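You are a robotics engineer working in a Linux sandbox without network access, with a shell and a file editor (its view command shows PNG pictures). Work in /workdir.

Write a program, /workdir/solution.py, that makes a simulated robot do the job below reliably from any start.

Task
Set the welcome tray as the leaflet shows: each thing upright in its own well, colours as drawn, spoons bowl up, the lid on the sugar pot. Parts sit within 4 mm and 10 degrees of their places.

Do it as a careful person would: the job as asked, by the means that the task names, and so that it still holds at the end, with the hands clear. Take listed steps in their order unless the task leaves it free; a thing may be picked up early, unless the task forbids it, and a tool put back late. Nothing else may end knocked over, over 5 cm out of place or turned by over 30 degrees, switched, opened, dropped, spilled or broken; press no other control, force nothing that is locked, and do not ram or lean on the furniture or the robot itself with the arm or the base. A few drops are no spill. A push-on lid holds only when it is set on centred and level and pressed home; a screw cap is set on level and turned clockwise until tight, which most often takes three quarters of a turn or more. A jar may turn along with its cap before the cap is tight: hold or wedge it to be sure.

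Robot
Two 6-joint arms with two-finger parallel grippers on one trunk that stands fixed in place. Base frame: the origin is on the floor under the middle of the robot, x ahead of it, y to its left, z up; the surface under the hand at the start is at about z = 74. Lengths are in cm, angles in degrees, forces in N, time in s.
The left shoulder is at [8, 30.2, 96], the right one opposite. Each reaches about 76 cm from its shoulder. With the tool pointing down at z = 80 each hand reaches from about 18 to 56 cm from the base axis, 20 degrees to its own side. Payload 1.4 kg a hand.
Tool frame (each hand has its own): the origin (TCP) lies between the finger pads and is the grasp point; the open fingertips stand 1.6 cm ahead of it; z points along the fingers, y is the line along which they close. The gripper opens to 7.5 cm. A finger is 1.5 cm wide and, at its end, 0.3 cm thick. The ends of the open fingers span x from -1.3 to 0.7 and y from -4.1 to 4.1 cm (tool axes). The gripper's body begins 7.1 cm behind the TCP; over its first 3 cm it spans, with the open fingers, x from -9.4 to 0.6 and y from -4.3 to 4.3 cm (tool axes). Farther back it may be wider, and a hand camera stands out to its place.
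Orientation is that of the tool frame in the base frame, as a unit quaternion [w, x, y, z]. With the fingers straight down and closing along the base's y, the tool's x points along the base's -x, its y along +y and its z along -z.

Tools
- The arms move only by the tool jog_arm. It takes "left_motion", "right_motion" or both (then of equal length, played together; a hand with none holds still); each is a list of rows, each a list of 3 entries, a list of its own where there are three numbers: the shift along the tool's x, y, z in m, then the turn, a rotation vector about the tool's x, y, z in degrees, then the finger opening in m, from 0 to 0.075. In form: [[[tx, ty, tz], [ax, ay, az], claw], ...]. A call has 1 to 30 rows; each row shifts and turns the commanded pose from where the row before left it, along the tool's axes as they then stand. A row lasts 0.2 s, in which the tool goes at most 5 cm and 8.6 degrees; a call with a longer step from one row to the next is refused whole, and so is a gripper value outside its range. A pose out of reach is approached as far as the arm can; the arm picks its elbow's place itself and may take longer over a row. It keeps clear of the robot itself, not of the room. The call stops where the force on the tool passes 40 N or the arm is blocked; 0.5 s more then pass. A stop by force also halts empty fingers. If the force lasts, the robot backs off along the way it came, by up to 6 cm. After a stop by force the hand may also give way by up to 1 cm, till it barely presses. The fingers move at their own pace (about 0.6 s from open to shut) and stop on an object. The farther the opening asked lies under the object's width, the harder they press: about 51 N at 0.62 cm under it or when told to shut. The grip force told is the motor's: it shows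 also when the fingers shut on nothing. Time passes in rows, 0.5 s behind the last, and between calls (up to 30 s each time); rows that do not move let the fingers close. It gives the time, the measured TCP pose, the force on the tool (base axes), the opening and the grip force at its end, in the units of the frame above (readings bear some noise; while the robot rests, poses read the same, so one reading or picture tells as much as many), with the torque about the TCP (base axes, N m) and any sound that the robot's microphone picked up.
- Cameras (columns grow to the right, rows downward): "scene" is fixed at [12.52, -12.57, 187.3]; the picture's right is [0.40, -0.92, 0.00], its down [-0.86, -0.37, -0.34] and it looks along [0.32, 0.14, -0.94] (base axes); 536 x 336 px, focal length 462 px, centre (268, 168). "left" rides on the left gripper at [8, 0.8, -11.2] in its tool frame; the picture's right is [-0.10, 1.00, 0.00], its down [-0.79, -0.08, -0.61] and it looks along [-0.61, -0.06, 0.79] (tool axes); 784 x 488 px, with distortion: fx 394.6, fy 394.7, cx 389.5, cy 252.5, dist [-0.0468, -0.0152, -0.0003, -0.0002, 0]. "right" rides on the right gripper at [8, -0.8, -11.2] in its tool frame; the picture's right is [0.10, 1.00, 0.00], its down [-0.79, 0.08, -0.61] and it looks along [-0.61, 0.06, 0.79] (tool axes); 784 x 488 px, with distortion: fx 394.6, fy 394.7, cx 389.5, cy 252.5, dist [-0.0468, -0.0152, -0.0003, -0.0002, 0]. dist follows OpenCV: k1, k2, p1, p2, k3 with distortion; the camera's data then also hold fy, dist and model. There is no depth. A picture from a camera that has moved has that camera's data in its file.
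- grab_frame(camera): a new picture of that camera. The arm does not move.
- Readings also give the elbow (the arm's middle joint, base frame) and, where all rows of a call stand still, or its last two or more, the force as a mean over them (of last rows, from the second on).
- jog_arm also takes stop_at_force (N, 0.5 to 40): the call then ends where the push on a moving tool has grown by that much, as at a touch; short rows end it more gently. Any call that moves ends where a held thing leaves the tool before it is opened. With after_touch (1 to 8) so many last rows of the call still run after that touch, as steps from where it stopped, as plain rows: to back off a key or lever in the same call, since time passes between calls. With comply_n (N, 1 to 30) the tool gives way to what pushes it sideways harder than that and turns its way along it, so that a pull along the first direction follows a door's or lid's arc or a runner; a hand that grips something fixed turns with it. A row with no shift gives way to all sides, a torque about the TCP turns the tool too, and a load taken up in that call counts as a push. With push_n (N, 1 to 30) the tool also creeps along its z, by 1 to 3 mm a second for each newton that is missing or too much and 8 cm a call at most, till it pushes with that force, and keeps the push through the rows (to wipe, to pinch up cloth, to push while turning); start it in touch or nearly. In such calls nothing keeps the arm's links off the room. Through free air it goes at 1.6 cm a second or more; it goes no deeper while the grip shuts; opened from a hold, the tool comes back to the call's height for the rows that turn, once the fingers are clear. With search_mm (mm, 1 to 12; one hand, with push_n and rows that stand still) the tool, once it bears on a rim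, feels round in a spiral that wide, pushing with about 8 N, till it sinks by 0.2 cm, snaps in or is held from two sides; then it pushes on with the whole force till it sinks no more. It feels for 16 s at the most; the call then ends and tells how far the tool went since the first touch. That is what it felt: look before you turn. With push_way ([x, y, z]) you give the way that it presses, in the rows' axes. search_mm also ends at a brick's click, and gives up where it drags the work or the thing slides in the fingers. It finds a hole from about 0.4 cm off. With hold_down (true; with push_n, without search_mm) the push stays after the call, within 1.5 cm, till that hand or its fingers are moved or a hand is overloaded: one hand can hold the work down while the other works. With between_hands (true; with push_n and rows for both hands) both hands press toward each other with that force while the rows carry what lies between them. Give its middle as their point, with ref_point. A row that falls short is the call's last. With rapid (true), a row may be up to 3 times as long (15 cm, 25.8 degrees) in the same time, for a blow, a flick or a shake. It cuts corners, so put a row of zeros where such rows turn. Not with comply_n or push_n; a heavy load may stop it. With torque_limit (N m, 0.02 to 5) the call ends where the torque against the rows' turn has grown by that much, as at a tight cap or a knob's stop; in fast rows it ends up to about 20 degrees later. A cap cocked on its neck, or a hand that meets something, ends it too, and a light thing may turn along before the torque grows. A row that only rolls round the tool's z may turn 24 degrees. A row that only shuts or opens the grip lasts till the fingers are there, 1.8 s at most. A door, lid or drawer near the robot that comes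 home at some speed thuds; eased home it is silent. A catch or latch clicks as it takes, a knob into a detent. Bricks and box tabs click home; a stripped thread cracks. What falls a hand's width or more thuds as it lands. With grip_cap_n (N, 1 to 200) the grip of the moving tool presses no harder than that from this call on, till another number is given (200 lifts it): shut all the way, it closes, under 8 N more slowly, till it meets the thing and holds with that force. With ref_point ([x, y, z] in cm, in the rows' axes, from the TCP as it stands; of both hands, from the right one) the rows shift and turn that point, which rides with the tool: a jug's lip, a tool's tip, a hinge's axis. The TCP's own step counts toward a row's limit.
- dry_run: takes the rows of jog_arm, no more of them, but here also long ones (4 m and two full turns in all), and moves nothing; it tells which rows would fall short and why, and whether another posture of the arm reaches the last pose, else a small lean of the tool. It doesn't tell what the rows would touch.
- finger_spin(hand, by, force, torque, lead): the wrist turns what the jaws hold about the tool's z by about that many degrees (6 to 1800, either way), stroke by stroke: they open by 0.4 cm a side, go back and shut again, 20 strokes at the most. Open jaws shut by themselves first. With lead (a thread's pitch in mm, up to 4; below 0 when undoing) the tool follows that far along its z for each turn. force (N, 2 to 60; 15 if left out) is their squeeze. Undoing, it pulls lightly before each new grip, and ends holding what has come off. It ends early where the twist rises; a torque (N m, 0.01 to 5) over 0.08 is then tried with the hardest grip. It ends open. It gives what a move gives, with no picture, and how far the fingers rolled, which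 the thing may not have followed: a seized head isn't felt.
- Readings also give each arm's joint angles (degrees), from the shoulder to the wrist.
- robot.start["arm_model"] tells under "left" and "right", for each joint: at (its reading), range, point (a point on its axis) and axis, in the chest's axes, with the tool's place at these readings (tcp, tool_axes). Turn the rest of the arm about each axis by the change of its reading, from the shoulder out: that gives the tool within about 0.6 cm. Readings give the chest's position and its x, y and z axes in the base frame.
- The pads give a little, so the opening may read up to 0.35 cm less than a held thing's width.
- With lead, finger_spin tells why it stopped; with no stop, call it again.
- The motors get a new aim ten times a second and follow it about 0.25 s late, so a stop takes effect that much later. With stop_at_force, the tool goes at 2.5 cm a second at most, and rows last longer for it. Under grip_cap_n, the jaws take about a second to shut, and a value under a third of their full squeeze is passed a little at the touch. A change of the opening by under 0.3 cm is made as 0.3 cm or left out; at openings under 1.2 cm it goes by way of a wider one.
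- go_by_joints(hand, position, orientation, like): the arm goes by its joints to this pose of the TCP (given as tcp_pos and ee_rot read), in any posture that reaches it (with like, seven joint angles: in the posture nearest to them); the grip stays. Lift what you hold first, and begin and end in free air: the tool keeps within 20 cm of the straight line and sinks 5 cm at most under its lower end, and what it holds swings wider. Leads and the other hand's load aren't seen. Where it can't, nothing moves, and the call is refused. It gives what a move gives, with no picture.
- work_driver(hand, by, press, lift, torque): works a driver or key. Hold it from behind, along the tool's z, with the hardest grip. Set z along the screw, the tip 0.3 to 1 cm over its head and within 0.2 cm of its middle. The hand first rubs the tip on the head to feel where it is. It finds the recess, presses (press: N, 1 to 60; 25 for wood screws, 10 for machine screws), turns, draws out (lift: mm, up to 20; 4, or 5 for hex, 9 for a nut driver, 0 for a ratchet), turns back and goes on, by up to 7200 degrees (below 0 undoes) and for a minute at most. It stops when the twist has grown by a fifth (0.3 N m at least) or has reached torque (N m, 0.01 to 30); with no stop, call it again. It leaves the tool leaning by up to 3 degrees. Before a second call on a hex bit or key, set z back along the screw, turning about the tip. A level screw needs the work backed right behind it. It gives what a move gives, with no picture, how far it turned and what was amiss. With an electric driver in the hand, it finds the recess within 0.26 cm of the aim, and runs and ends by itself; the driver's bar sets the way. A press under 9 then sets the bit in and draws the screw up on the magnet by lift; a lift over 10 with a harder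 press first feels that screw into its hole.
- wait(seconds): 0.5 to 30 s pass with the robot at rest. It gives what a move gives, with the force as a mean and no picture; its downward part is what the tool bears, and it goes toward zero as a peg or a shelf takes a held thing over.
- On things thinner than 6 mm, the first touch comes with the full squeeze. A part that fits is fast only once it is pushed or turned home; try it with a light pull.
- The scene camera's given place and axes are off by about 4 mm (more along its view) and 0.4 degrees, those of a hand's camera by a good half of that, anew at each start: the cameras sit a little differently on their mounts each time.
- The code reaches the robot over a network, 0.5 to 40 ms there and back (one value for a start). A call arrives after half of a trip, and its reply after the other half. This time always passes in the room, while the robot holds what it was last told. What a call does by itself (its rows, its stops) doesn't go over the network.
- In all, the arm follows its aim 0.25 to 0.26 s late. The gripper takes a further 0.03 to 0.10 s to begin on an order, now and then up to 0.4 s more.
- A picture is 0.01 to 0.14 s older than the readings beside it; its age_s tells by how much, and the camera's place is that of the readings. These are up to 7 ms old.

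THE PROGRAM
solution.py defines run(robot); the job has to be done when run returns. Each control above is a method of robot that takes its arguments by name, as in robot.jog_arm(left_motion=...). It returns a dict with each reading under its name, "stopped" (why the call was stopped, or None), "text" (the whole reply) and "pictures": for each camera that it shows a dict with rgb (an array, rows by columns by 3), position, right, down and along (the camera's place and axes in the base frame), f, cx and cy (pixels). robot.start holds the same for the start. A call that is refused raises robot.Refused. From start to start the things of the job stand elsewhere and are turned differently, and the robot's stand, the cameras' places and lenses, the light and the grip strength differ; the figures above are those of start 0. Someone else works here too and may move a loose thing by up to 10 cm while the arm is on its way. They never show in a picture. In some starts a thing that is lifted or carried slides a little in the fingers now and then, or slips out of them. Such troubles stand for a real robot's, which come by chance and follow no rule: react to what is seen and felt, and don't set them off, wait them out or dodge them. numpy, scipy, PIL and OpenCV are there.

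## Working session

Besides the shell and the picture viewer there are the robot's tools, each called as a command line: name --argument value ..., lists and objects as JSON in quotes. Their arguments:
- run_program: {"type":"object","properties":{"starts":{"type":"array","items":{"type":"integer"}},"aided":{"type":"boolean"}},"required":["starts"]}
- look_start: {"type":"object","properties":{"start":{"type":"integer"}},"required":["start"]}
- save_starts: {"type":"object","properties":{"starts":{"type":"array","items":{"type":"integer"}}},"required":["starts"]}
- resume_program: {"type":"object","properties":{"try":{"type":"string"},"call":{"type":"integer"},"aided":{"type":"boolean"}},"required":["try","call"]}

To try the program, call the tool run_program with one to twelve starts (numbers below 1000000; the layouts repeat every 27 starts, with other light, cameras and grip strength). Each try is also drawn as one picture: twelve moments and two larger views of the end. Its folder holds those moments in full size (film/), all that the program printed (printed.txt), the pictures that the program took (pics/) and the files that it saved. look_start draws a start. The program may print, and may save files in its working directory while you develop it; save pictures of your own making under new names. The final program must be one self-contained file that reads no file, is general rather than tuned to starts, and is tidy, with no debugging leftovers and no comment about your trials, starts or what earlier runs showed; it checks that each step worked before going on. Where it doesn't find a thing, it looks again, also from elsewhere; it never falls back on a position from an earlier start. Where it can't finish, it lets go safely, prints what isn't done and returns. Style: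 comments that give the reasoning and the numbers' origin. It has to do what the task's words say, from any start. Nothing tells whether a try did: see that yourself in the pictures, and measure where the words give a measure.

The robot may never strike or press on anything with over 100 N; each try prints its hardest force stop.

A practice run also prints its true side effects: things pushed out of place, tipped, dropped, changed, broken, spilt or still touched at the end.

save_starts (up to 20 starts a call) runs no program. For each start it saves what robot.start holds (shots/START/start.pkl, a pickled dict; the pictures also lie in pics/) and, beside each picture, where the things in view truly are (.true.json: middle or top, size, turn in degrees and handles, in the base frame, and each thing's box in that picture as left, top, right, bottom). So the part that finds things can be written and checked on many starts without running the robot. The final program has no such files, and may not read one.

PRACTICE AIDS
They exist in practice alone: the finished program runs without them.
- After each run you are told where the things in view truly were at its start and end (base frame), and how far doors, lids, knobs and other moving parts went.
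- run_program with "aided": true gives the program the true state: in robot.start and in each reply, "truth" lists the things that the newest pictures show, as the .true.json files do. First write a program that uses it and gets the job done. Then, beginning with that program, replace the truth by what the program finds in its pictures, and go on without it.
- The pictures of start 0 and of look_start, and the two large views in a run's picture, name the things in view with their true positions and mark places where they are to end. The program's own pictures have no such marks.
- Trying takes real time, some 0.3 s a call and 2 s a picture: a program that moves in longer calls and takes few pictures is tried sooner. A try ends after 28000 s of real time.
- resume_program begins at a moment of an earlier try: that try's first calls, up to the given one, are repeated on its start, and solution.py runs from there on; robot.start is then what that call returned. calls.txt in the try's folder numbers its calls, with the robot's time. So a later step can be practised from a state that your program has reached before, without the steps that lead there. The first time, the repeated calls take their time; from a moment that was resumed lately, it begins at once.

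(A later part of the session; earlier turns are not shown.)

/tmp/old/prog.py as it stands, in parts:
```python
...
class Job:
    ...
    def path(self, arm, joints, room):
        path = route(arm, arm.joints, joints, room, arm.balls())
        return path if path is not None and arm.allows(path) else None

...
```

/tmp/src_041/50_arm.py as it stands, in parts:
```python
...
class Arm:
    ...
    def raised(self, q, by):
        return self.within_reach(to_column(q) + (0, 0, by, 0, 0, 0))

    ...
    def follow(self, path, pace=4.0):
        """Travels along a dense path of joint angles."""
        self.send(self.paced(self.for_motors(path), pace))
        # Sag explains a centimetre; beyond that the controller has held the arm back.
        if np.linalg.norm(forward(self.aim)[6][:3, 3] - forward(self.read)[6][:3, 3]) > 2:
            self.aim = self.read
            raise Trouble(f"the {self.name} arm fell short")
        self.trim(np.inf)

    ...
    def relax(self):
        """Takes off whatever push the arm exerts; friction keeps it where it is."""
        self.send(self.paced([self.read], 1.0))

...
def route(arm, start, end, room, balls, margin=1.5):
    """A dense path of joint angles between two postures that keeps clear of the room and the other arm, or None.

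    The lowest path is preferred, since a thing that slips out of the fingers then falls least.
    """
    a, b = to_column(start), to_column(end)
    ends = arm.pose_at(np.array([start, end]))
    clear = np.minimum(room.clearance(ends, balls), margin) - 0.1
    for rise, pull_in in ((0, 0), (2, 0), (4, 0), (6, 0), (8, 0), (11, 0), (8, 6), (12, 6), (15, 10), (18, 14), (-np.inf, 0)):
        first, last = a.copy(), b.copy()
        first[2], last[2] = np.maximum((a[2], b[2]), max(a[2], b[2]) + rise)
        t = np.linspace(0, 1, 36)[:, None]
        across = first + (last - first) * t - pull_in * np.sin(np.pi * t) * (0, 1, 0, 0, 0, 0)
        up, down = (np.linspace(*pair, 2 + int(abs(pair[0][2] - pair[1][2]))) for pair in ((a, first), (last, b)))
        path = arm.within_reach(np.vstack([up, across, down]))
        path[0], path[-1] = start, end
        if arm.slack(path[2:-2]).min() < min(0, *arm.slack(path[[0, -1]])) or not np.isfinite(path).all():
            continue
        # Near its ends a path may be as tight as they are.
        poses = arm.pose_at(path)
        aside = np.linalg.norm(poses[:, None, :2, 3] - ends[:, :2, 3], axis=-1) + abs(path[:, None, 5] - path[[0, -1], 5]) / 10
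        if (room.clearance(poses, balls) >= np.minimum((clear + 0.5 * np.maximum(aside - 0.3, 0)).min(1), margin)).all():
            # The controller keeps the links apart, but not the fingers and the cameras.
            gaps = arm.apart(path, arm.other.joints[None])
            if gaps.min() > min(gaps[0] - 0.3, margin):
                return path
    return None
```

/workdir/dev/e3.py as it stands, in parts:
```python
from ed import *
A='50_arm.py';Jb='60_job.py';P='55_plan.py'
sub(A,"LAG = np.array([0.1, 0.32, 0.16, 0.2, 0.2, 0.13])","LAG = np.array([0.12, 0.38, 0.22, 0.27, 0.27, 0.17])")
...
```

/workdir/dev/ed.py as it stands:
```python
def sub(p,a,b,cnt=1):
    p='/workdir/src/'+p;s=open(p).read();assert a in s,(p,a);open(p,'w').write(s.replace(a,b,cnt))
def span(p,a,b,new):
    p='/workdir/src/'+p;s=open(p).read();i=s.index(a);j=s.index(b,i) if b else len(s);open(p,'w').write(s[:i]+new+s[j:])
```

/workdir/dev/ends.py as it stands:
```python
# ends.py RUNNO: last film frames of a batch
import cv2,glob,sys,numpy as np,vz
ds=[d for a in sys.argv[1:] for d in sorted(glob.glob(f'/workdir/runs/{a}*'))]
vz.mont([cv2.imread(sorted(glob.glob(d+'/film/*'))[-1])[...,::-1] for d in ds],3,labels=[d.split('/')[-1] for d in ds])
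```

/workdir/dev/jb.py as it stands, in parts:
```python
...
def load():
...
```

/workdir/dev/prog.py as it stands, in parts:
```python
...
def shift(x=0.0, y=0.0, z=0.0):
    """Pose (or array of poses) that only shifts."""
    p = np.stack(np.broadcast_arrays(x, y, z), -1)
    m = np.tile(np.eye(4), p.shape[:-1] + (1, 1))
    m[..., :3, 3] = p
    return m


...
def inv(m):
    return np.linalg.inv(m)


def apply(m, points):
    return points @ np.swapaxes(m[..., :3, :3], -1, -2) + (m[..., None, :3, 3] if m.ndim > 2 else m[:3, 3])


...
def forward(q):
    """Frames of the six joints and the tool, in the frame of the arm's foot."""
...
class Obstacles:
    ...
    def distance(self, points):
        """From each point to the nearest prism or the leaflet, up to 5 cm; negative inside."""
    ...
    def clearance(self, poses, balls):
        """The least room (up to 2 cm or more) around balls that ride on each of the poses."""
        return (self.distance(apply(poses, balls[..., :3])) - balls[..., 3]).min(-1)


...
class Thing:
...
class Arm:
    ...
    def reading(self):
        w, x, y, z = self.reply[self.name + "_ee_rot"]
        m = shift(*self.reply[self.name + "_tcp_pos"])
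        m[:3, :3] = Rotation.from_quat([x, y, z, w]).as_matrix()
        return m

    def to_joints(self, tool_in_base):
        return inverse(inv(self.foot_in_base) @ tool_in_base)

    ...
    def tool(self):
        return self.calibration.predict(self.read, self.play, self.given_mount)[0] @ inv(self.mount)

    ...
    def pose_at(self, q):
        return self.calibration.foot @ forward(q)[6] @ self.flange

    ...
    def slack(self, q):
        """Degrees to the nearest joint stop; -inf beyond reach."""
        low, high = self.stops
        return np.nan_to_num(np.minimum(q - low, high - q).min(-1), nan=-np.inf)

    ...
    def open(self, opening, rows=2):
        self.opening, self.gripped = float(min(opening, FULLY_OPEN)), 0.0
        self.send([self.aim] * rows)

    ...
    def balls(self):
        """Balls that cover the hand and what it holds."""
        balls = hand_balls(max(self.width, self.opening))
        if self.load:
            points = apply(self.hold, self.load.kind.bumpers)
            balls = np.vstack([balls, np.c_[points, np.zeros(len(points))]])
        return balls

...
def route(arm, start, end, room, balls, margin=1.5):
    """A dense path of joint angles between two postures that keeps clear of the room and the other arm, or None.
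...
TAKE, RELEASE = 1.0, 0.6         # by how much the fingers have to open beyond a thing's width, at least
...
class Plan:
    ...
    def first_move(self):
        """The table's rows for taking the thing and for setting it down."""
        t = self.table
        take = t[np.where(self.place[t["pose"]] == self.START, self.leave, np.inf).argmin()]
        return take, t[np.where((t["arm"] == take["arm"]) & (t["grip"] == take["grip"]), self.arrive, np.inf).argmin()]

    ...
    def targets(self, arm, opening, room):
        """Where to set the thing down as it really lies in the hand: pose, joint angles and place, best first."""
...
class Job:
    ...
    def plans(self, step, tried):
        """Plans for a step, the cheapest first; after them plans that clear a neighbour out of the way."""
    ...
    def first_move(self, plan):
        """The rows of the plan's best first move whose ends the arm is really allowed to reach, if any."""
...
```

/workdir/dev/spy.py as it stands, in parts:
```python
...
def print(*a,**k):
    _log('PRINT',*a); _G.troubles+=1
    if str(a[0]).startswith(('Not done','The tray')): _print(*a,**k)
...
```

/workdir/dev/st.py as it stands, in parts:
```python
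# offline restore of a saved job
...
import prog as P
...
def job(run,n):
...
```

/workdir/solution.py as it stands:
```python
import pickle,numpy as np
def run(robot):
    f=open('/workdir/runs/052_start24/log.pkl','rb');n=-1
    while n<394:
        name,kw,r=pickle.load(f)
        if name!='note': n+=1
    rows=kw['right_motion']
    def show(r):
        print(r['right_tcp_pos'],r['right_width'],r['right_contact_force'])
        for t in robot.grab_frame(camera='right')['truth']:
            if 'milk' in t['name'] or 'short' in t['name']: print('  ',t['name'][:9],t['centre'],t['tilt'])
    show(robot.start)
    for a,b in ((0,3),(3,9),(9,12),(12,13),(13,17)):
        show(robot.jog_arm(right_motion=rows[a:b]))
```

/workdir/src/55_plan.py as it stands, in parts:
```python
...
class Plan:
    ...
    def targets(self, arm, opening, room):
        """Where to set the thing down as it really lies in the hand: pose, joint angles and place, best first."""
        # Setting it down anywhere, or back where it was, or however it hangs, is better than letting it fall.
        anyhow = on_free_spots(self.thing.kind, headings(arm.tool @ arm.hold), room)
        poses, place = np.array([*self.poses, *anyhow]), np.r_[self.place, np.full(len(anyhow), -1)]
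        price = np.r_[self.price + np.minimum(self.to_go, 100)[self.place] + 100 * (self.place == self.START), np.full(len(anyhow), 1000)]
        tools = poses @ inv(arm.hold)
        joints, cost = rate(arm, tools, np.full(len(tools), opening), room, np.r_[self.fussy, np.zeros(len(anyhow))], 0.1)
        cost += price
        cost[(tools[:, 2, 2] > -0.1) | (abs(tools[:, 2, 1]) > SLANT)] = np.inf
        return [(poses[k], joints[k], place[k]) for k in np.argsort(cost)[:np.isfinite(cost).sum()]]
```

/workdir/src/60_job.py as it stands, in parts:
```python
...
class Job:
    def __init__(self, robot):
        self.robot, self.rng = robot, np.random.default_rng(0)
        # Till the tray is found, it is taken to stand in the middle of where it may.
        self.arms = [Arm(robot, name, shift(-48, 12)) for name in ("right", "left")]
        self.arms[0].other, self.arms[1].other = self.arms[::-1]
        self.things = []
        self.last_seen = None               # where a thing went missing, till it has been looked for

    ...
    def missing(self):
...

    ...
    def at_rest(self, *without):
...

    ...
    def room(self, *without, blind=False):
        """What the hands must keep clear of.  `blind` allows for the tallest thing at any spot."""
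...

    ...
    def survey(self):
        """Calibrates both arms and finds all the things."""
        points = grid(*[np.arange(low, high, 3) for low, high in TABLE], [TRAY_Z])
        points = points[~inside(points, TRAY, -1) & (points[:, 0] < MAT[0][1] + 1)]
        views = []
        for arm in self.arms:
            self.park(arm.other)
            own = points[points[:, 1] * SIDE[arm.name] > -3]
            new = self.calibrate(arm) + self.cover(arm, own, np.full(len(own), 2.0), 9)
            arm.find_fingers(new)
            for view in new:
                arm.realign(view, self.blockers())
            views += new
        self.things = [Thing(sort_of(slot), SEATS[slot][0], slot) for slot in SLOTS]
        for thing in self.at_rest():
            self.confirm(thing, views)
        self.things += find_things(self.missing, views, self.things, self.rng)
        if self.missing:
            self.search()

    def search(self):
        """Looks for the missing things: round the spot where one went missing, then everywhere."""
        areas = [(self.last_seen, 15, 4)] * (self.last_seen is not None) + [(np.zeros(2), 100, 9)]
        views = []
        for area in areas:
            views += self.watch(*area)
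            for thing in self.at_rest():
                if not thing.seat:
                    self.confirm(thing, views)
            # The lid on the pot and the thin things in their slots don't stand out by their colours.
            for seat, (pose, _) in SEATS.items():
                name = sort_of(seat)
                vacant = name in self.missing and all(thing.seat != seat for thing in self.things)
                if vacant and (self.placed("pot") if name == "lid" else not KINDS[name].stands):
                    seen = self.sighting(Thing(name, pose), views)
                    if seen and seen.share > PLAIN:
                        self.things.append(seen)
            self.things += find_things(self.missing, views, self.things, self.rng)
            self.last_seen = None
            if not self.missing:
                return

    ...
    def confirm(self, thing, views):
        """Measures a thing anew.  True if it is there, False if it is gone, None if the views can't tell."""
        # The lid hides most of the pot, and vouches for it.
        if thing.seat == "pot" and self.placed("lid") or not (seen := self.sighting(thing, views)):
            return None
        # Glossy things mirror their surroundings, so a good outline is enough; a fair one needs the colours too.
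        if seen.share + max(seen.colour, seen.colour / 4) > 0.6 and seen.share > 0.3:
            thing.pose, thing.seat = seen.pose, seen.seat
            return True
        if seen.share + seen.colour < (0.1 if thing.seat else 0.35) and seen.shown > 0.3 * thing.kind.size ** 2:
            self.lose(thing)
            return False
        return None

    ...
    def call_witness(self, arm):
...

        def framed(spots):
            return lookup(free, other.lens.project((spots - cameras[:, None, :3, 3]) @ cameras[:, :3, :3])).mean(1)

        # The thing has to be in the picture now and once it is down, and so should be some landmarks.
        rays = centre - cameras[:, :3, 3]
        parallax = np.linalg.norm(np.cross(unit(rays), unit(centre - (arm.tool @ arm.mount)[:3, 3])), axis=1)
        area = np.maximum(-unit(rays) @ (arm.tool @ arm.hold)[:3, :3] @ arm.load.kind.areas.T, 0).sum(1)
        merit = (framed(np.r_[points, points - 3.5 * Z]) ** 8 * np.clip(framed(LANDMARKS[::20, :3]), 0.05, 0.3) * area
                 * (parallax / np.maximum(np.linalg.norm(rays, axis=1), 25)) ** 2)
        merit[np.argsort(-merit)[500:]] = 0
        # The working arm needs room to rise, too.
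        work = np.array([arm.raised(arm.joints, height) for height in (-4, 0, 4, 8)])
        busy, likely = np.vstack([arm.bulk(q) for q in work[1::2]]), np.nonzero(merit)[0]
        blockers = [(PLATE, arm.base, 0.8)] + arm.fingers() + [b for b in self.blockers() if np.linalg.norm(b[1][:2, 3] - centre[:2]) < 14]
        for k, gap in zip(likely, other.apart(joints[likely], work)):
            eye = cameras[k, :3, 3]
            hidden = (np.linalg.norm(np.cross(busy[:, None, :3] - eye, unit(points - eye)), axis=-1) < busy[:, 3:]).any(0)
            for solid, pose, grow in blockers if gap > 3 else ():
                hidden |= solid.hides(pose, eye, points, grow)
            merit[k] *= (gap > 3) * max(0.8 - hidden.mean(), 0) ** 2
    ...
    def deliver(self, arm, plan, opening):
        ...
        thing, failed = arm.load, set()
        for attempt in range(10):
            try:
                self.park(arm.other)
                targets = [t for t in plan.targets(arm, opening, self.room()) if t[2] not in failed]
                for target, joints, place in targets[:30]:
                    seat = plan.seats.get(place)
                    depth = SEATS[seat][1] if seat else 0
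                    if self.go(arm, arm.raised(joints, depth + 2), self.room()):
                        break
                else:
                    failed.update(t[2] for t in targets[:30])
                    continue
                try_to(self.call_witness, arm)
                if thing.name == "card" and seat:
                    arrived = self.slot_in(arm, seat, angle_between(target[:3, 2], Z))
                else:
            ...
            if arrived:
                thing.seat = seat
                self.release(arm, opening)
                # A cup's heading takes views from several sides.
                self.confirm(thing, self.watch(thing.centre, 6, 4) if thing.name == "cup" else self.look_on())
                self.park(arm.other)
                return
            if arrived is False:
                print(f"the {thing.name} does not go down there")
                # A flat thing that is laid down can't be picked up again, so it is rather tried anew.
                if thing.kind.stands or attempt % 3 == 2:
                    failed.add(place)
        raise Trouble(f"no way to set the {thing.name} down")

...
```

```bash
cd /workdir/dev; cat > /tmp/e1.py <<'EOF'
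from ed import *
sub('50_arm.py','''        # Sag explains a centimetre; beyond that the controller has held the arm back.
        if np.linalg.norm(forward(self.aim)[6][:3, 3] - forward(self.read)[6][:3, 3]) > 2:
            self.aim = self.read
''','''        # Sag explains a centimetre; beyond that the controller has held the arm back, or it leans on something.
        if np.linalg.norm(forward(self.aim)[6][:3, 3] - forward(self.read)[6][:3, 3]) > 2:
            if "out of reach" not in self.reply["text"]:
                self.relax()
            self.aim = self.read
''')
sub('50_arm.py','''    The lowest path is preferred, since a thing that slips out of the fingers then falls least.
''','''    The lowest path is preferred, since a thing that slips out of the fingers then falls least.  But
    a load may sag by 1 cm and slide by 1.5 unnoticed, so it gets that much more room where it can.
''')
sub('50_arm.py','''    for rise, pull_in in ((0, 0), (2, 0), (4, 0), (6, 0), (8, 0), (11, 0), (8, 6), (12, 6), (15, 10), (18, 14), (-np.inf, 0)):
''','''    detours = (0, 0), (2, 0), (4, 0), (6, 0), (8, 0), (11, 0), (8, 6), (12, 6), (15, 10), (18, 14), (-np.inf, 0)
    for droop, (rise, pull_in) in itertools.product((2.5, 0) if arm.load else (0,), detours):
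''')
sub('50_arm.py','''        if (room.clearance(poses, balls) >= np.minimum((clear + 0.5 * np.maximum(aside - 0.3, 0)).min(1), margin)).all():
''','''        aside = np.maximum(aside - 0.3, 0)
        poses = shift(z=-np.minimum(aside.min(1), droop)) @ poses
        if (room.clearance(poses, balls) >= np.minimum((clear + 0.5 * aside).min(1), margin)).all():
''')
sub('60_job.py','arm.raised(joints, depth + 2), self.room()','arm.raised(joints, depth + 3), self.room()')
sub('60_job.py','points - 3.5 * Z','points - 4.5 * Z')
sub('60_job.py','for height in (-4, 0, 4, 8)])','for height in (-5, 0, 4, 8)])')
sub('60_job.py','(0.1 if thing.seat else 0.35)','(0.35 if thing.kind.stands or not thing.seat else 0.1)')
sub('60_job.py','''            for thing in self.at_rest():
                if not thing.seat:
                    self.confirm(thing, views)
''','''            for thing in self.at_rest():
                self.confirm(thing, views)
''')
sub('60_job.py','''                print(f"the {thing.name} does not go down there")
''','''                print(f"the {thing.name} does not go down there")
                self.amiss = target[:3, 3]
''')
sub('60_job.py','self.last_seen = None               # where a thing went missing, till it has been looked for','self.amiss = None                   # where something went wrong, till that place has been looked over')
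sub('60_job.py','last_seen','amiss',99)
sub('60_job.py','"""Looks for the missing things: round the spot where one went missing, then everywhere."""','"""Looks over the place where something went wrong, and then everywhere if things are still missing."""')
EOF
PYTHONPATH=.:$PYTHONPATH python /tmp/e1.py; sed -i 's/last_seen/amiss/g' *.py; python build.py rec spy; grep -n "amiss" ../src/*.py
```

```text
../src/60_job.py:16:        self.amiss = None                   # where something went wrong, till that place has been looked over
../src/60_job.py:50:        self.amiss = thing.centre
../src/60_job.py:177:        areas = [(self.amiss, 15, 4)] * (self.amiss is not None) + [(np.zeros(2), 100, 9)]
../src/60_job.py:192:            self.amiss = None
../src/60_job.py:665:                self.amiss = target[:3, 3]
../src/60_job.py:715:                if self.amiss is not None:
```

```bash
cd /workdir; grep -v " pic " runs/052_start21/log.txt | grep -B22 -A12 "no way to set" | cut -c1-170; grep -v " pic " runs/052_start21/log.txt | grep -B8 -A8 "does not reach" | cut -c1-170;  grep -v " pic " runs/052_start23/log.txt | grep -B8 -A8 "does not reach" | cut -c1-170
```

```text
 134   load  s0.79 w4.44 dh [ 0.07  0.02  0.31 -0.83 -0.7  -0.32] foot [ 6.18 14.18 79.31] err[0.1  0.05 0.01] tilt 1/1
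 135    glide [-0.07  0.13 -0.9 ] miss [-0.09  0.06  0.06] 0.2 [ 5.96 14.28 78.46]
 136    glide [ 0.09 -0.06 -0.56] miss [-0.13  0.05 -0.25] 0.3 [ 5.9  14.25 77.65]
 137    glide [ 0.13 -0.05 -0.  ] miss [ 0.02 -0.03  0.07] 0.3 [ 6.08 14.15 77.72]
 138    glide [-0.02  0.03 -0.82] miss [ 0.01 -0.   -0.09] 0.1 [ 6.07 14.18 76.81]
 139    glide [-0.01  0.   -1.  ] miss [ 0.08 -0.05  0.02] 0.1 [ 6.12 14.14 75.83]
 140    glide [-0.08  0.05 -0.5 ] miss [ 0.08 -0.07  0.56] 0.3 [ 6.15 14.11 75.89]
 142   load  s0.84 w4.44 dh [ 0.03  0.01 -0.01 -0.35  0.67 -0.42] foot [ 6.14 14.13 75.78] err[ 0.12  0.07 -0.02] tilt 1/1
 142  DOWN True [ 0.09 -0.07 -0.02]
 145    glide [0.   0.04 3.  ] miss [ 0.21 -0.01 -0.13] 0.1 
 148   confirm blue tea True blue tea c0.63 s0.95 d0.04 [ 6.14 14.17 78.97] err[-0.01  0.1  -0.03] tilt 1/0
 150 ===== green tea cpu 78
 152 PICK green tea left [ 8.77 47.61 75.07] lean 30 w6.4 site [-0.43 -0.75  3.2 ] [ 10.  67. -34.  29.  -3.   5.]
 155   confirm yellow tea True  c0.40 s0.73 d0.18  err[ 0.18  0.06 -0.  ] tilt 0/0
 158   confirm green tea True  c0.66 s0.59 d0.14  err[-0.06  0.15 -0.03] tilt 90/90
 158   confirm yellow tea True  c0.40 s0.74 d0.01  err[ 0.19  0.05 -0.  ] tilt 0/0
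 159    glide [-0.18  0.15 -0.78] miss [-0.1  -0.12 -0.29] 0.4 
 160    glide [ 0.1   0.12 -1.14] miss [0.17 0.03 0.28] 0.4 
 161    glide [-0.17 -0.03 -1.08] miss [0.07 0.02 0.12] 0.4 
 162    glide [-0.07 -0.02 -0.12] miss [ 0.01 -0.01 -0.06] 0.2 
 163   shut (20.0,) 6.21 18.0
 164    glide [0. 0. 3.] miss [-0.03  0.02 -0.31] 0.1 [ 8.94 44.57 77.76]
 164 PRINT green tea: no way to set the green tea down
 165    glide [ 0.  0. -1.] miss [-0.11 -0.01  0.05] 0.1 [ 8.84 44.57 76.81]
 166    glide [ 0.  0. -1.] miss [-0.05 -0.02 -0.05] 0.1 [ 8.78 44.54 75.76]
 167    glide [ 0.  0. -1.] miss [0.03 0.02 0.28] 0.1 [ 8.82 44.57 75.05]
 168    glide [ 0.  0. -1.] miss [0.05 0.04 0.97] 0.2 [ 8.88 44.61 75.01]
 170 SEARCH ['green tea']
 182   confirm shortbread True  c0.86 s0.97 d0.21  err[-0.05  0.26  0.01] tilt 0/0
 182   confirm shortbread True  c0.87 s0.87 d0.20  err[-0.08  0.22  0.01] tilt 0/0
 182   confirm yellow tea True  c0.75 s0.82 d0.36  err[-0.11  0.26  0.  ] tilt 0/0
 182   confirm orange jam True  c0.68 s0.70 d0.21  err[-0.03  0.24 -0.  ] tilt 0/0
 182   confirm purple jam True  c0.48 s0.69 d0.22  err[-0.05  0.27 -0.02] tilt 0/0
 182 SEARCHED, missing []
 184 PICK green tea left [ 8.58 47.88 75.09] lean 30 w6.4 site [-0.43  1.25  3.2 ] [ 11.  62. -23.  23.  -3.   5.]
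 583    glide [-0.  0.  3.] miss [ 0.   -0.08 -0.39] 0.1 
 586   confirm shortbread True shortbread 2 c0.66 s0.87 d0.06 [ 6.14 -7.94 79.59] err[-0.01 -0.01 -0.01] tilt 1/0
 588 ===== milk cpu 162
 590 PICK milk right [ 0.3  24.56 79.8 ] lean 46 w4.2 site [0. 0. 4.] [ 44.  74. -51.  21.   4.  -3.]
 593   confirm milk True  c0.70 s0.66 d0.23  err[-0.22 -0.07 -0.  ] tilt 0/0
 593   confirm orange jam True  c0.52 s0.72 d0.39  err[-0.15 -0.13 -0.  ] tilt 0/0
 596   confirm milk True  c0.36 s0.63 d0.37  err[0.03 0.2  0.01] tilt 0/0
 596   confirm orange jam True  c0.41 s0.33 d0.53  err[-0.17 -0.65 -0.01] tilt 0/0
 596 PRINT milk: the right arm does not reach there
 599 PICK milk right [ 0.38 24.67 79.81] lean 55 w4.2 site [0.  0.  4.9] [ 49.  69. -36.   6. -19.  15.]
 605   confirm milk True  c0.34 s0.80 d0.31  err[-0.19 -0.02 -0.01] tilt 0/0
 606    glide [-0.18 -0.24 -1.37] miss [ 0.02 -0.07 -0.02] 0.2 
 607    glide [-0.03  0.07 -4.82] miss [-0.06 -0.11 -0.07] 0.3 
 608    glide [ 0.05  0.11 -0.73] miss [ 0.08 -0.01 -0.05] 0.3 
 609   shut (20.0,) 4.05 18.0
 610    glide [0. 0. 3.] miss [-0.36 -0.53 -1.54] 1.9 [-0.3  23.8  76.63]
 612    glide [-0.01  0.    0.5 ] miss [-0.31 -0.28 -0.8 ] 1.2 [-1.11 23.09 75.59]
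 236   confirm gold capsule True  c0.69 s0.79 d0.20  err[0.04 0.18 0.  ] tilt 0/0
 239   confirm shortbread True  c0.83 s0.81 d0.02  err[ 0.13  0.36 -0.  ] tilt 0/0
 239   confirm teal capsule True  c0.68 s0.75 d0.27  err[0.06 0.26 0.  ] tilt 0/0
 239   confirm gold capsule True  c0.77 s0.82 d0.03  err[0.06 0.18 0.  ] tilt 0/0
 240    glide [ 0.14  0.29 -0.74] miss [0.1  0.14 0.23] 0.6 
 241    glide [-0.11 -0.14 -2.05] miss [-0.09 -0.21 -0.56] 0.8 
 242    glide [ 0.09  0.21 -0.24] miss [-0.03 -0.09 -0.05] 0.2 
 243   shut (20.0,) 1.52 19.0
 243 PRINT shortbread 2: the right arm does not reach there
 244    glide [ 0.  0. -1.] miss [-0.06 -0.    0.7 ] 0.4 [-20.14  33.08  74.91]
 246 SEARCH ['shortbread']
 261   confirm teal capsule True  c0.85 s0.90 d0.23  err[-0.02  0.05 -0.01] tilt 0/0
 261   confirm red jam True  c0.61 s0.91 d0.03  err[0.   0.04 0.  ] tilt 0/0
 261   confirm orange jam True  c0.69 s0.85 d0.06  err[-0.03  0.01 -0.01] tilt 0/0
 261   confirm teal capsule True  c0.80 s0.89 d0.07  err[-0.02  0.08 -0.02] tilt 0/0
 261   confirm milk True  c0.69 s0.96 d0.30  err[-0.03  0.02  0.  ] tilt 0/0
 261   confirm gold capsule True  c0.80 s0.94 d0.22  err[-0.03 -0.02 -0.01] tilt 0/0
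```

```bash
cd /workdir/dev; export OMP_NUM_THREADS=1; cat > /tmp/p21.py <<'EOF'
import sys,pickle
sys.path.insert(0,'/workdir/dev')
from st import *
from prog import *
run='052_start21'
J=job(run,150); arm=J.arms[1]
f=open(f'/workdir/runs/{run}/log.pkl','rb');n=-1;C={}
while n<164:
    name,kw,r=pickle.load(f)
    if name=='note':
        if kw['kind']=='state': TH=kw['things']
        continue
    n+=1
    C[n]=(name,kw,r)
J.things=[Thing(*t) for t in TH]
th=[t for t in J.things if t.name=='green tea'][0]
plan=next(J.plans('green tea',[]))
take,leave=plan.first_move(); print(plan.cost,take,leave,plan.place[leave['pose']])
arm.reply=C[163][2]; arm.read=arm.aim=arm.to_joints(arm.reading()); hold=inv(arm.tool)@th.pose
arm.reply=C[164][2]; arm.read=arm.aim=arm.to_joints(arm.reading()); arm.load,arm.hold,arm.width,arm.opening=th,hold,6.21,0
J.arms[0].reply=C[164][2];J.arms[0].read=J.arms[0].to_joints(J.arms[0].reading())
print(arm.joints,arm.slack(arm.joints))
T=plan.targets(arm,6.4+RELEASE,J.room()); print(len(T))
room=J.room();balls=arm.balls()
print('clear now',room.clearance(arm.tool[None],balls))
for h in range(0,12): 
    q=arm.raised(arm.joints,h); P=arm.pose_at(q); d=room.distance(apply(P,balls[:,:3]))-balls[:,3]; print(h,q.round(),P[:3,3],d.min().round(2),balls[d.argmin()],apply(P,balls[d.argmin(),:3]))
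for t,j,p in T[:5]: print(p,t[:3,3],j.round(),route(arm,arm.joints,arm.raised(j,3),room,balls) is not None)
EOF
python /tmp/p21.py
```

```text
57.07943401637041 (1, 0, 366, [10.394853004405979, 67.22022938840225, -33.81882716783053, 28.271632262712565, -2.520905129446316, 4.653028767904926], 6.218051297775343) (1, 416, 366, [-53.01010819207617, 49.30462233534947, -4.353481737339351, 29.09069456082765, 23.863354783607708, -54.7171940206614], 5.06967884106218) 208
[ 10.41  64.78 -34.77  31.86  -2.31   4.51] 20.228388284769117
0
clear now [2.]
0 [ 10.  65. -35.  32.  -2.   5.] [ 8.83 47.8  78.35] 2.0 [ -4.4   0.  -11.    3. ] [ 7.19 47.63 90.08]
1 [ 10.  64. -35.  33.  -2.   5.] [ 8.8  47.8  79.35] 2.0 [ -4.4   0.  -11.    3. ] [ 7.17 47.63 91.08]
2 [ 10.  63. -36.  35.  -2.   5.] [ 8.78 47.8  80.35] 2.0 [ -4.4   0.  -11.    3. ] [ 7.14 47.63 92.08]
3 [ 10.  62. -37.  37.  -2.   5.] [ 8.76 47.8  81.35] 2.0 [ -4.4   0.  -11.    3. ] [ 7.12 47.63 93.08]
4 [ 10.  62. -38.  38.  -2.   5.] [ 8.73 47.8  82.35] 2.0 [ -4.4   0.  -11.    3. ] [ 7.1  47.63 94.08]
5 [ 10.  61. -39.  40.  -2.   5.] [ 8.71 47.8  83.35] 2.0 [ -4.4   0.  -11.    3. ] [ 7.08 47.63 95.08]
6 [ 10.  61. -41.  42.  -2.   5.] [ 8.69 47.8  84.35] 2.0 [ -4.4   0.  -11.    3. ] [ 7.05 47.63 96.08]
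7 [ 10.  60. -42.  44.  -2.   5.] [ 8.66 47.8  85.35] 2.0 [ -4.4   0.  -11.    3. ] [ 7.03 47.63 97.08]
8 [ 10.  60. -44.  46.  -2.   5.] [ 8.64 47.8  86.35] 2.0 [ -4.4   0.  -11.    3. ] [ 7.01 47.63 98.08]
9 [ 10.  60. -46.  48.  -2.   5.] [ 8.62 47.8  87.35] 2.0 [ -4.4   0.  -11.    3. ] [ 6.98 47.63 99.08]
10 [ 10.  60. -49.  51.  -2.   5.] [ 8.59 47.8  88.35] 2.0 [ -4.4   0.  -11.    3. ] [  6.96  47.63 100.08]
11 [ 10.  60. -52.  53.  -2.   5.] [ 8.57 47.8  89.35] 2.0 [ -4.4   0.  -11.    3. ] [  6.94  47.63 101.08]
```

```bash
cd /workdir/dev; export OMP_NUM_THREADS=1; cat > /tmp/e1.py <<'EOF'
from ed import *
sub('55_plan.py','''        tools = poses @ inv(arm.hold)
''','''        # If the fingertips touch down first, the thing may drop the last millimetres.
        tools = shift(z=0.25) @ poses @ inv(arm.hold)
''')
EOF
PYTHONPATH=.:$PYTHONPATH python /tmp/e1.py; python build.py rec spy; python /tmp/p21.py | grep -v "^[0-9]* \[ 10\."
```

```text
57.07943401637041 (1, 0, 366, [10.394853004405979, 67.22022938840225, -33.81882716783053, 28.271632262712565, -2.520905129446316, 4.653028767904926], 6.218051297775343) (1, 416, 366, [-53.01010819207617, 49.30462233534947, -4.353481737339351, 29.09069456082765, 23.863354783607708, -54.7171940206614], 5.06967884106218) 208
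[ 10.41  64.78 -34.77  31.86  -2.31   4.51] 20.228388284769117
39
clear now [2.]
208 [-16.31  -1.59  76.3 ] [-53.  49.  -5.  29.  24. -55.] True
218 [-19.21  -0.24  76.3 ] [-48.  44.   8.  10.  -4.   5.] True
217 [-19.79   1.31  76.3 ] [-45.  46.   3.  18. -19.  35.] True
216 [-19.51   2.94  76.3 ] [-44.  52. -10.  38. -29.  68.] True
209 [-14.76  -1.01  76.3 ] [-54.  58. -22.  54.  29. -89.] True
```

run_program --starts '[24,22,32,35,43,47]' --aided true

```text
start 24: the program ran to its end; ended at 1607 s after 1097 calls; force stops 0; side effects: none; picture: runs/058_start24/film.png
truly, at the start (base frame, cm): blue tea carton middle [64.5, 9.4, 78.4], turned 102.0 degrees; green tea carton middle [59.7, 21.6, 78.4], turned -82.0 degrees; yellow tea carton middle [60.8, 16.1, 78.4], turned -5.0 degrees; shortbread packet middle [51.8, 18.7, 79.0], turned 21.0 degrees; shortbread packet middle [36.5, -5.6, 79.0], turned -157.0 degrees; small milk bottle middle [54.6, 5.3, 79.8], turned 27.0 degrees; mini red jam jar middle [43.3, 11.3, 77.4], turned 108.0 degrees; mini orange jam jar middle [33.6, -13.3, 77.4], turned -136.0 degrees; mini purple jam jar middle [42.6, 21.9, 77.4], turned 60.0 degrees; gold coffee capsule middle [53.1, 29.1, 75.6], turned -148.0 degrees; teal coffee capsule middle [33.0, -0.2, 76.7], turned 124.0 degrees; gold coffee capsule middle [35.3, 25.3, 76.7], turned -107.0 degrees; teal coffee capsule middle [36.5, 6.6, 76.7], turned -90.0 degrees; blue rimmed cup middle [31.4, -49.9, 77.9], turned -74.0 degrees; coffee spoon middle [62.4, -40.2, 80.9], turned -90.0 degrees; blue rimmed cup middle [37.6, -63.0, 77.3], turned -71.0 degrees
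truly, at the end (base frame, cm): blue tea carton middle [59.3, -3.2, 79.0], turned 90.0 degrees; green tea carton middle [59.3, -9.0, 79.0], turned -90.0 degrees; yellow tea carton middle [59.3, -14.8, 79.0], turned -90.0 degrees; shortbread packet middle [59.3, -25.6, 79.6], turned -90.0 degrees; shortbread packet middle [59.3, -21.1, 79.6], turned 90.0 degrees; small milk bottle middle [59.3, -31.7, 80.4], turned 7.0 degrees; mini red jam jar middle [52.5, -3.3, 78.2], turned 95.0 degrees; mini orange jam jar middle [52.5, -9.5, 78.2], turned -79.0 degrees; mini purple jam jar middle [52.6, -15.7, 78.2], turned 55.0 degrees; gold coffee capsule middle [45.7, -12.4, 77.7], turned 111.0 degrees; teal coffee capsule middle [45.7, -7.2, 77.7], turned 120.0 degrees; gold coffee capsule middle [45.7, -2.4, 77.7], turned 152.0 degrees; teal coffee capsule middle [45.7, -17.2, 77.7], turned -97.0 degrees; blue rimmed cup middle [44.9, -23.3, 79.1], turned 179.0 degrees; coffee spoon middle [53.0, -28.9, 81.0], turned -90.0 degrees; blue rimmed cup middle [44.9, -31.6, 79.1], turned -179.0 degrees
The tray is set.

start 22: the program ran to its end; ended at 1738 s after 1163 calls; force stops 0; side effects: none; picture: runs/058_start22/film.png
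truly, at the start (base frame, cm): blue tea carton middle [62.9, 16.5, 78.4], turned 40.0 degrees; green tea carton middle [61.5, 31.5, 78.4], turned -90.0 degrees; yellow tea carton middle [61.5, 23.7, 78.4], turned -90.0 degrees; shortbread packet middle [57.2, 40.4, 74.8], turned 179.0 degrees; shortbread packet middle [49.4, 26.9, 79.0], turned -105.0 degrees; small milk bottle middle [53.5, 17.0, 79.8], turned -90.0 degrees; mini red jam jar middle [45.0, 24.0, 77.4], turned -90.0 degrees; mini orange jam jar middle [37.7, -9.1, 77.4], turned -27.0 degrees; mini purple jam jar middle [46.3, 40.1, 76.0], turned 176.0 degrees; gold coffee capsule middle [56.3, 24.2, 76.7], turned 33.0 degrees; teal coffee capsule middle [43.0, 17.9, 76.7], turned -128.0 degrees; gold coffee capsule middle [36.4, 27.3, 76.7], turned -60.0 degrees; teal coffee capsule middle [37.7, 34.6, 76.7], turned -114.0 degrees; blue rimmed cup middle [32.6, -21.7, 78.1], turned 159.0 degrees; coffee spoon middle [62.4, -30.2, 80.9], turned -90.0 degrees; blue rimmed cup middle [34.2, -48.4, 78.1], turned -85.0 degrees
truly, at the end (base frame, cm): blue tea carton middle [59.3, 6.7, 79.0], turned 89.0 degrees; green tea carton middle [59.3, 0.9, 79.0], turned -91.0 degrees; yellow tea carton middle [59.3, -5.0, 79.0], turned -90.0 degrees; shortbread packet middle [59.3, -15.4, 79.6], turned 90.0 degrees; shortbread packet middle [59.3, -11.0, 79.6], turned -90.0 degrees; small milk bottle middle [59.3, -21.8, 80.4], turned -122.0 degrees; mini red jam jar middle [52.6, 6.7, 78.2], turned -100.0 degrees; mini orange jam jar middle [52.5, 0.5, 78.2], turned 22.0 degrees; mini purple jam jar middle [52.5, -5.6, 78.2], turned 46.0 degrees; gold coffee capsule middle [45.7, -2.4, 77.7], turned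 -21.0 degrees; teal coffee capsule middle [45.7, -7.4, 77.7], turned 148.0 degrees; gold coffee capsule middle [45.6, 7.8, 77.7], turned 118.0 degrees; teal coffee capsule middle [45.7, 2.7, 77.7], turned -132.0 degrees; blue rimmed cup middle [44.8, -13.3, 79.1], turned -179.0 degrees; coffee spoon middle [52.8, -18.8, 81.0], turned -91.0 degrees; blue rimmed cup middle [44.8, -21.6, 79.1], turned 179.0 degrees
The tray is set.

start 32: the program ran to its end; ended at 1407 s after 971 calls; force stops 0; side effects: none; picture: runs/058_start32/film.png
truly, at the start (base frame, cm): blue tea carton middle [54.7, 16.1, 78.4], turned 93.0 degrees; green tea carton middle [47.9, 32.2, 78.4], turned -79.0 degrees; yellow tea carton middle [51.5, 23.7, 78.4], turned -90.0 degrees; shortbread packet middle [43.5, 31.0, 79.0], turned -90.0 degrees; shortbread packet middle [25.4, -0.8, 79.0], turned -66.0 degrees; small milk bottle middle [43.5, 17.0, 79.8], turned -90.0 degrees; mini red jam jar middle [26.2, -7.3, 77.4], turned 138.0 degrees; mini orange jam jar middle [35.0, 16.5, 77.4], turned -90.0 degrees; mini purple jam jar middle [35.7, 35.4, 77.4], turned 99.0 degrees; gold coffee capsule middle [29.4, 35.1, 76.7], turned 103.0 degrees; teal coffee capsule middle [26.4, -13.7, 76.7], turned 8.0 degrees; gold coffee capsule middle [23.1, 33.0, 76.7], turned -134.0 degrees; teal coffee capsule middle [35.1, 24.4, 76.7], turned -51.0 degrees; blue rimmed cup middle [40.8, -31.1, 78.1], turned 15.0 degrees; coffee spoon middle [52.4, -30.2, 80.9], turned -90.0 degrees; blue rimmed cup middle [29.1, -32.3, 78.1], turned 76.0 degrees
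truly, at the end (base frame, cm): blue tea carton middle [49.3, 6.6, 79.0], turned 90.0 degrees; green tea carton middle [49.3, 0.9, 79.0], turned -89.0 degrees; yellow tea carton middle [49.3, -4.9, 79.0], turned -90.0 degrees; shortbread packet middle [49.3, -15.4, 79.6], turned -90.0 degrees; shortbread packet middle [49.3, -11.0, 79.6], turned -90.0 degrees; small milk bottle middle [49.3, -21.7, 80.4], turned -106.0 degrees; mini red jam jar middle [42.5, 6.7, 78.2], turned 178.0 degrees; mini orange jam jar middle [42.5, 0.5, 78.2], turned -131.0 degrees; mini purple jam jar middle [42.5, -5.7, 78.2], turned -18.0 degrees; gold coffee capsule middle [35.7, 7.7, 77.7], turned -83.0 degrees; teal coffee capsule middle [35.7, -7.2, 77.7], turned 89.0 degrees; gold coffee capsule middle [35.7, -2.3, 77.7], turned 76.0 degrees; teal coffee capsule middle [35.7, 2.7, 77.7], turned -93.0 degrees; blue rimmed cup middle [34.9, -21.4, 79.1], turned 176.0 degrees; coffee spoon middle [42.9, -18.9, 81.0], turned -90.0 degrees; blue rimmed cup middle [34.9, -13.2, 79.1], turned -179.0 degrees
The tray is set.

start 35: the program ran to its end; ended at 1807 s after 1236 calls; force stops 0; side effects: none; picture: runs/058_start35/film.png
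truly, at the start (base frame, cm): blue tea carton middle [63.8, 14.9, 78.4], turned 59.0 degrees; green tea carton middle [61.5, 31.5, 78.4], turned -90.0 degrees; yellow tea carton middle [61.5, 23.7, 78.4], turned -90.0 degrees; shortbread packet middle [47.4, 34.6, 79.0], turned 84.0 degrees; shortbread packet middle [55.1, 22.8, 79.0], turned 49.0 degrees; small milk bottle middle [50.8, 16.4, 79.8], turned 82.0 degrees; mini red jam jar middle [46.5, 24.9, 77.4], turned 85.0 degrees; mini orange jam jar middle [45.0, 16.5, 77.4], turned -90.0 degrees; mini purple jam jar middle [42.7, 33.2, 77.4], turned -94.0 degrees; gold coffee capsule middle [36.0, 9.0, 76.7], turned 66.0 degrees; teal coffee capsule middle [35.0, 2.4, 76.7], turned -2.0 degrees; gold coffee capsule middle [53.6, 30.5, 76.7], turned -8.0 degrees; teal coffee capsule middle [36.5, -5.3, 76.7], turned 21.0 degrees; blue rimmed cup middle [38.7, -30.7, 78.1], turned -172.0 degrees; coffee spoon middle [62.4, -30.2, 80.9], turned -90.0 degrees; blue rimmed cup middle [45.2, -40.6, 78.1], turned 154.0 degrees
truly, at the end (base frame, cm): blue tea carton middle [59.4, 6.6, 79.0], turned 90.0 degrees; green tea carton middle [59.3, 0.8, 79.0], turned -90.0 degrees; yellow tea carton middle [59.4, -5.0, 79.0], turned -91.0 degrees; shortbread packet middle [59.4, -11.0, 79.6], turned 90.0 degrees; shortbread packet middle [59.4, -15.6, 79.6], turned -90.0 degrees; small milk bottle middle [59.4, -21.8, 80.4], turned 49.0 degrees; mini red jam jar middle [52.6, 6.7, 78.2], turned 97.0 degrees; mini orange jam jar middle [52.6, 0.5, 78.2], turned -83.0 degrees; mini purple jam jar middle [52.6, -5.7, 78.2], turned -159.0 degrees; gold coffee capsule middle [45.7, 7.7, 77.7], turned -125.0 degrees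; teal coffee capsule middle [45.7, 2.7, 77.7], turned 17.0 degrees; gold coffee capsule middle [45.8, -2.3, 77.7], turned -64.0 degrees; teal coffee capsule middle [45.8, -7.3, 77.7], turned 21.0 degrees; blue rimmed cup middle [44.9, -21.4, 79.1], turned 179.0 degrees; coffee spoon middle [52.3, -18.9, 81.0], turned -90.0 degrees; blue rimmed cup middle [45.0, -13.3, 79.1], turned 178.0 degrees
The tray is set.

start 43: the program ran to its end; ended at 1501 s after 1002 calls; force stops 0; side effects: none; picture: runs/058_start43/film.png
truly, at the start (base frame, cm): blue tea carton middle [51.5, 0.9, 78.4], turned -90.0 degrees; green tea carton middle [38.4, 2.9, 78.4], turned 102.0 degrees; yellow tea carton middle [51.5, 8.7, 78.4], turned -90.0 degrees; shortbread packet middle [39.9, 26.3, 74.8], turned 3.0 degrees; shortbread packet middle [23.5, -14.6, 79.0], turned -30.0 degrees; small milk bottle middle [43.5, 2.0, 79.8], turned -90.0 degrees; mini red jam jar middle [37.4, 10.6, 77.4], turned 7.0 degrees; mini orange jam jar middle [29.7, 0.5, 77.4], turned 30.0 degrees; mini purple jam jar middle [46.9, 24.7, 76.0], turned -177.0 degrees; gold coffee capsule middle [27.0, 18.9, 76.7], turned 19.0 degrees; teal coffee capsule middle [24.5, -9.2, 76.7], turned -30.0 degrees; gold coffee capsule middle [22.8, 10.7, 76.7], turned 11.0 degrees; teal coffee capsule middle [43.7, 9.8, 76.7], turned 2.0 degrees; blue rimmed cup middle [25.6, -45.9, 78.1], turned 108.0 degrees; coffee spoon middle [52.4, -45.2, 80.9], turned -90.0 degrees; blue rimmed cup middle [38.5, -47.8, 78.1], turned -12.0 degrees
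truly, at the end (base frame, cm): blue tea carton middle [49.2, -8.2, 79.0], turned -90.0 degrees; green tea carton middle [49.3, -14.1, 79.0], turned -90.0 degrees; yellow tea carton middle [49.3, -20.0, 79.0], turned -91.0 degrees; shortbread packet middle [49.3, -30.5, 79.6], turned 90.0 degrees; shortbread packet middle [49.3, -26.2, 79.6], turned -90.0 degrees; small milk bottle middle [49.2, -36.7, 80.4], turned -80.0 degrees; mini red jam jar middle [42.5, -8.3, 78.2], turned -1.0 degrees; mini orange jam jar middle [42.4, -14.5, 78.2], turned 160.0 degrees; mini purple jam jar middle [42.5, -20.7, 78.2], turned -1.0 degrees; gold coffee capsule middle [35.6, -17.2, 77.7], turned 38.0 degrees; teal coffee capsule middle [35.7, -12.3, 77.7], turned 88.0 degrees; gold coffee capsule middle [35.6, -7.2, 77.7], turned 154.0 degrees; teal coffee capsule middle [35.6, -22.3, 77.7], turned 30.0 degrees; blue rimmed cup middle [34.9, -28.3, 79.1], turned -179.0 degrees; coffee spoon middle [43.0, -33.9, 81.0], turned -90.0 degrees; blue rimmed cup middle [34.8, -36.5, 79.1], turned -180.0 degrees
The tray is set.

start 47: the program ran to its end; ended at 1663 s after 1129 calls; force stops 0; side effects: none; picture: runs/058_start47/film.png
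truly, at the start (base frame, cm): blue tea carton middle [57.2, 16.8, 78.4], turned -5.0 degrees; green tea carton middle [57.8, 37.0, 76.3], turned 172.0 degrees; yellow tea carton middle [53.6, 23.3, 78.4], turned -177.0 degrees; shortbread packet middle [35.0, 18.4, 79.0], turned -177.0 degrees; shortbread packet middle [40.3, 12.4, 79.0], turned 168.0 degrees; small milk bottle middle [49.2, 10.2, 79.8], turned -144.0 degrees; mini red jam jar middle [29.9, 20.1, 77.4], turned -86.0 degrees; mini orange jam jar middle [29.4, -17.8, 77.4], turned -133.0 degrees; mini purple jam jar middle [40.0, 26.5, 77.4], turned -90.0 degrees; gold coffee capsule middle [34.3, 13.6, 76.7], turned 178.0 degrees; teal coffee capsule middle [29.4, -25.7, 76.7], turned 4.0 degrees; gold coffee capsule middle [28.6, 11.9, 76.7], turned -23.0 degrees; teal coffee capsule middle [30.2, -2.0, 76.7], turned -133.0 degrees; blue rimmed cup middle [40.5, -37.8, 78.1], turned 97.0 degrees; coffee spoon middle [57.4, -35.2, 80.9], turned -90.0 degrees; blue rimmed cup middle [30.7, -47.8, 78.1], turned -168.0 degrees
truly, at the end (base frame, cm): blue tea carton middle [54.3, 1.7, 79.0], turned -90.0 degrees; green tea carton middle [54.2, -4.0, 79.0], turned -90.0 degrees; yellow tea carton middle [54.2, -9.9, 79.0], turned -90.0 degrees; shortbread packet middle [54.3, -20.6, 79.6], turned 90.0 degrees; shortbread packet middle [54.3, -16.2, 79.6], turned 90.0 degrees; small milk bottle middle [54.3, -26.7, 80.4], turned -180.0 degrees; mini red jam jar middle [47.5, 1.6, 78.2], turned 144.0 degrees; mini orange jam jar middle [47.5, -4.5, 78.2], turned 162.0 degrees; mini purple jam jar middle [47.5, -10.7, 78.2], turned -87.0 degrees; gold coffee capsule middle [40.7, 2.6, 77.7],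 turned 6.0 degrees; teal coffee capsule middle [40.6, -2.4, 77.7], turned -48.0 degrees; gold coffee capsule middle [40.7, -7.2, 77.7], turned -37.0 degrees; teal coffee capsule middle [40.7, -12.4, 77.7], turned 37.0 degrees; blue rimmed cup middle [39.9, -18.4, 79.1], turned -180.0 degrees; coffee spoon middle [47.7, -23.9, 81.0], turned -91.0 degrees; blue rimmed cup middle [39.9, -26.5, 79.1], turned 180.0 degrees
The tray is set.
```

```bash
cd /workdir/dev; export OMP_NUM_THREADS=1; for s in 24 22 32 35 43 47; do echo "== $s"; grep "PRINT\|END" ../runs/058_start$s/log.txt | cut -c1-120; done; python ends.py 058; cp ../solution.py /workdir/data/sol058.py
```

```text
== 24
1097 PRINT The tray is set.
1097 END cpu 228
== 22
 558 PRINT red jam: the red jam is not where it was
 576 PRINT red jam: the red jam needs another grip
 661 PRINT purple jam: the purple jam needs another grip
1066 PRINT the cup does not go down there
1163 PRINT The tray is set.
1163 END cpu 259
== 32
 776 PRINT gold capsule 2: no way to the gold capsule
 856 PRINT cup 1: the cup is not where it was
 971 PRINT The tray is set.
 971 END cpu 185
== 35
  88 PRINT blue tea: the left arm fell short
 156 PRINT the blue tea does not go down there
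 275 PRINT yellow tea: the yellow tea had to be looked at from elsewhere
 717 PRINT the left arm does not reach there
 718 PRINT the purple jam does not go down there
1236 PRINT The tray is set.
1236 END cpu 232
== 43
 414 PRINT red jam: the red jam needs another grip
 463 PRINT orange jam: the orange jam needs another grip
1002 PRINT The tray is set.
1002 END cpu 239
== 47
 172 PRINT green tea: the green tea had to be looked at from elsewhere
 542 PRINT red jam: the red jam needs another grip
1058 PRINT cup 2: the cup slipped out of the fingers
1129 PRINT The tray is set.
1129 END cpu 216
```

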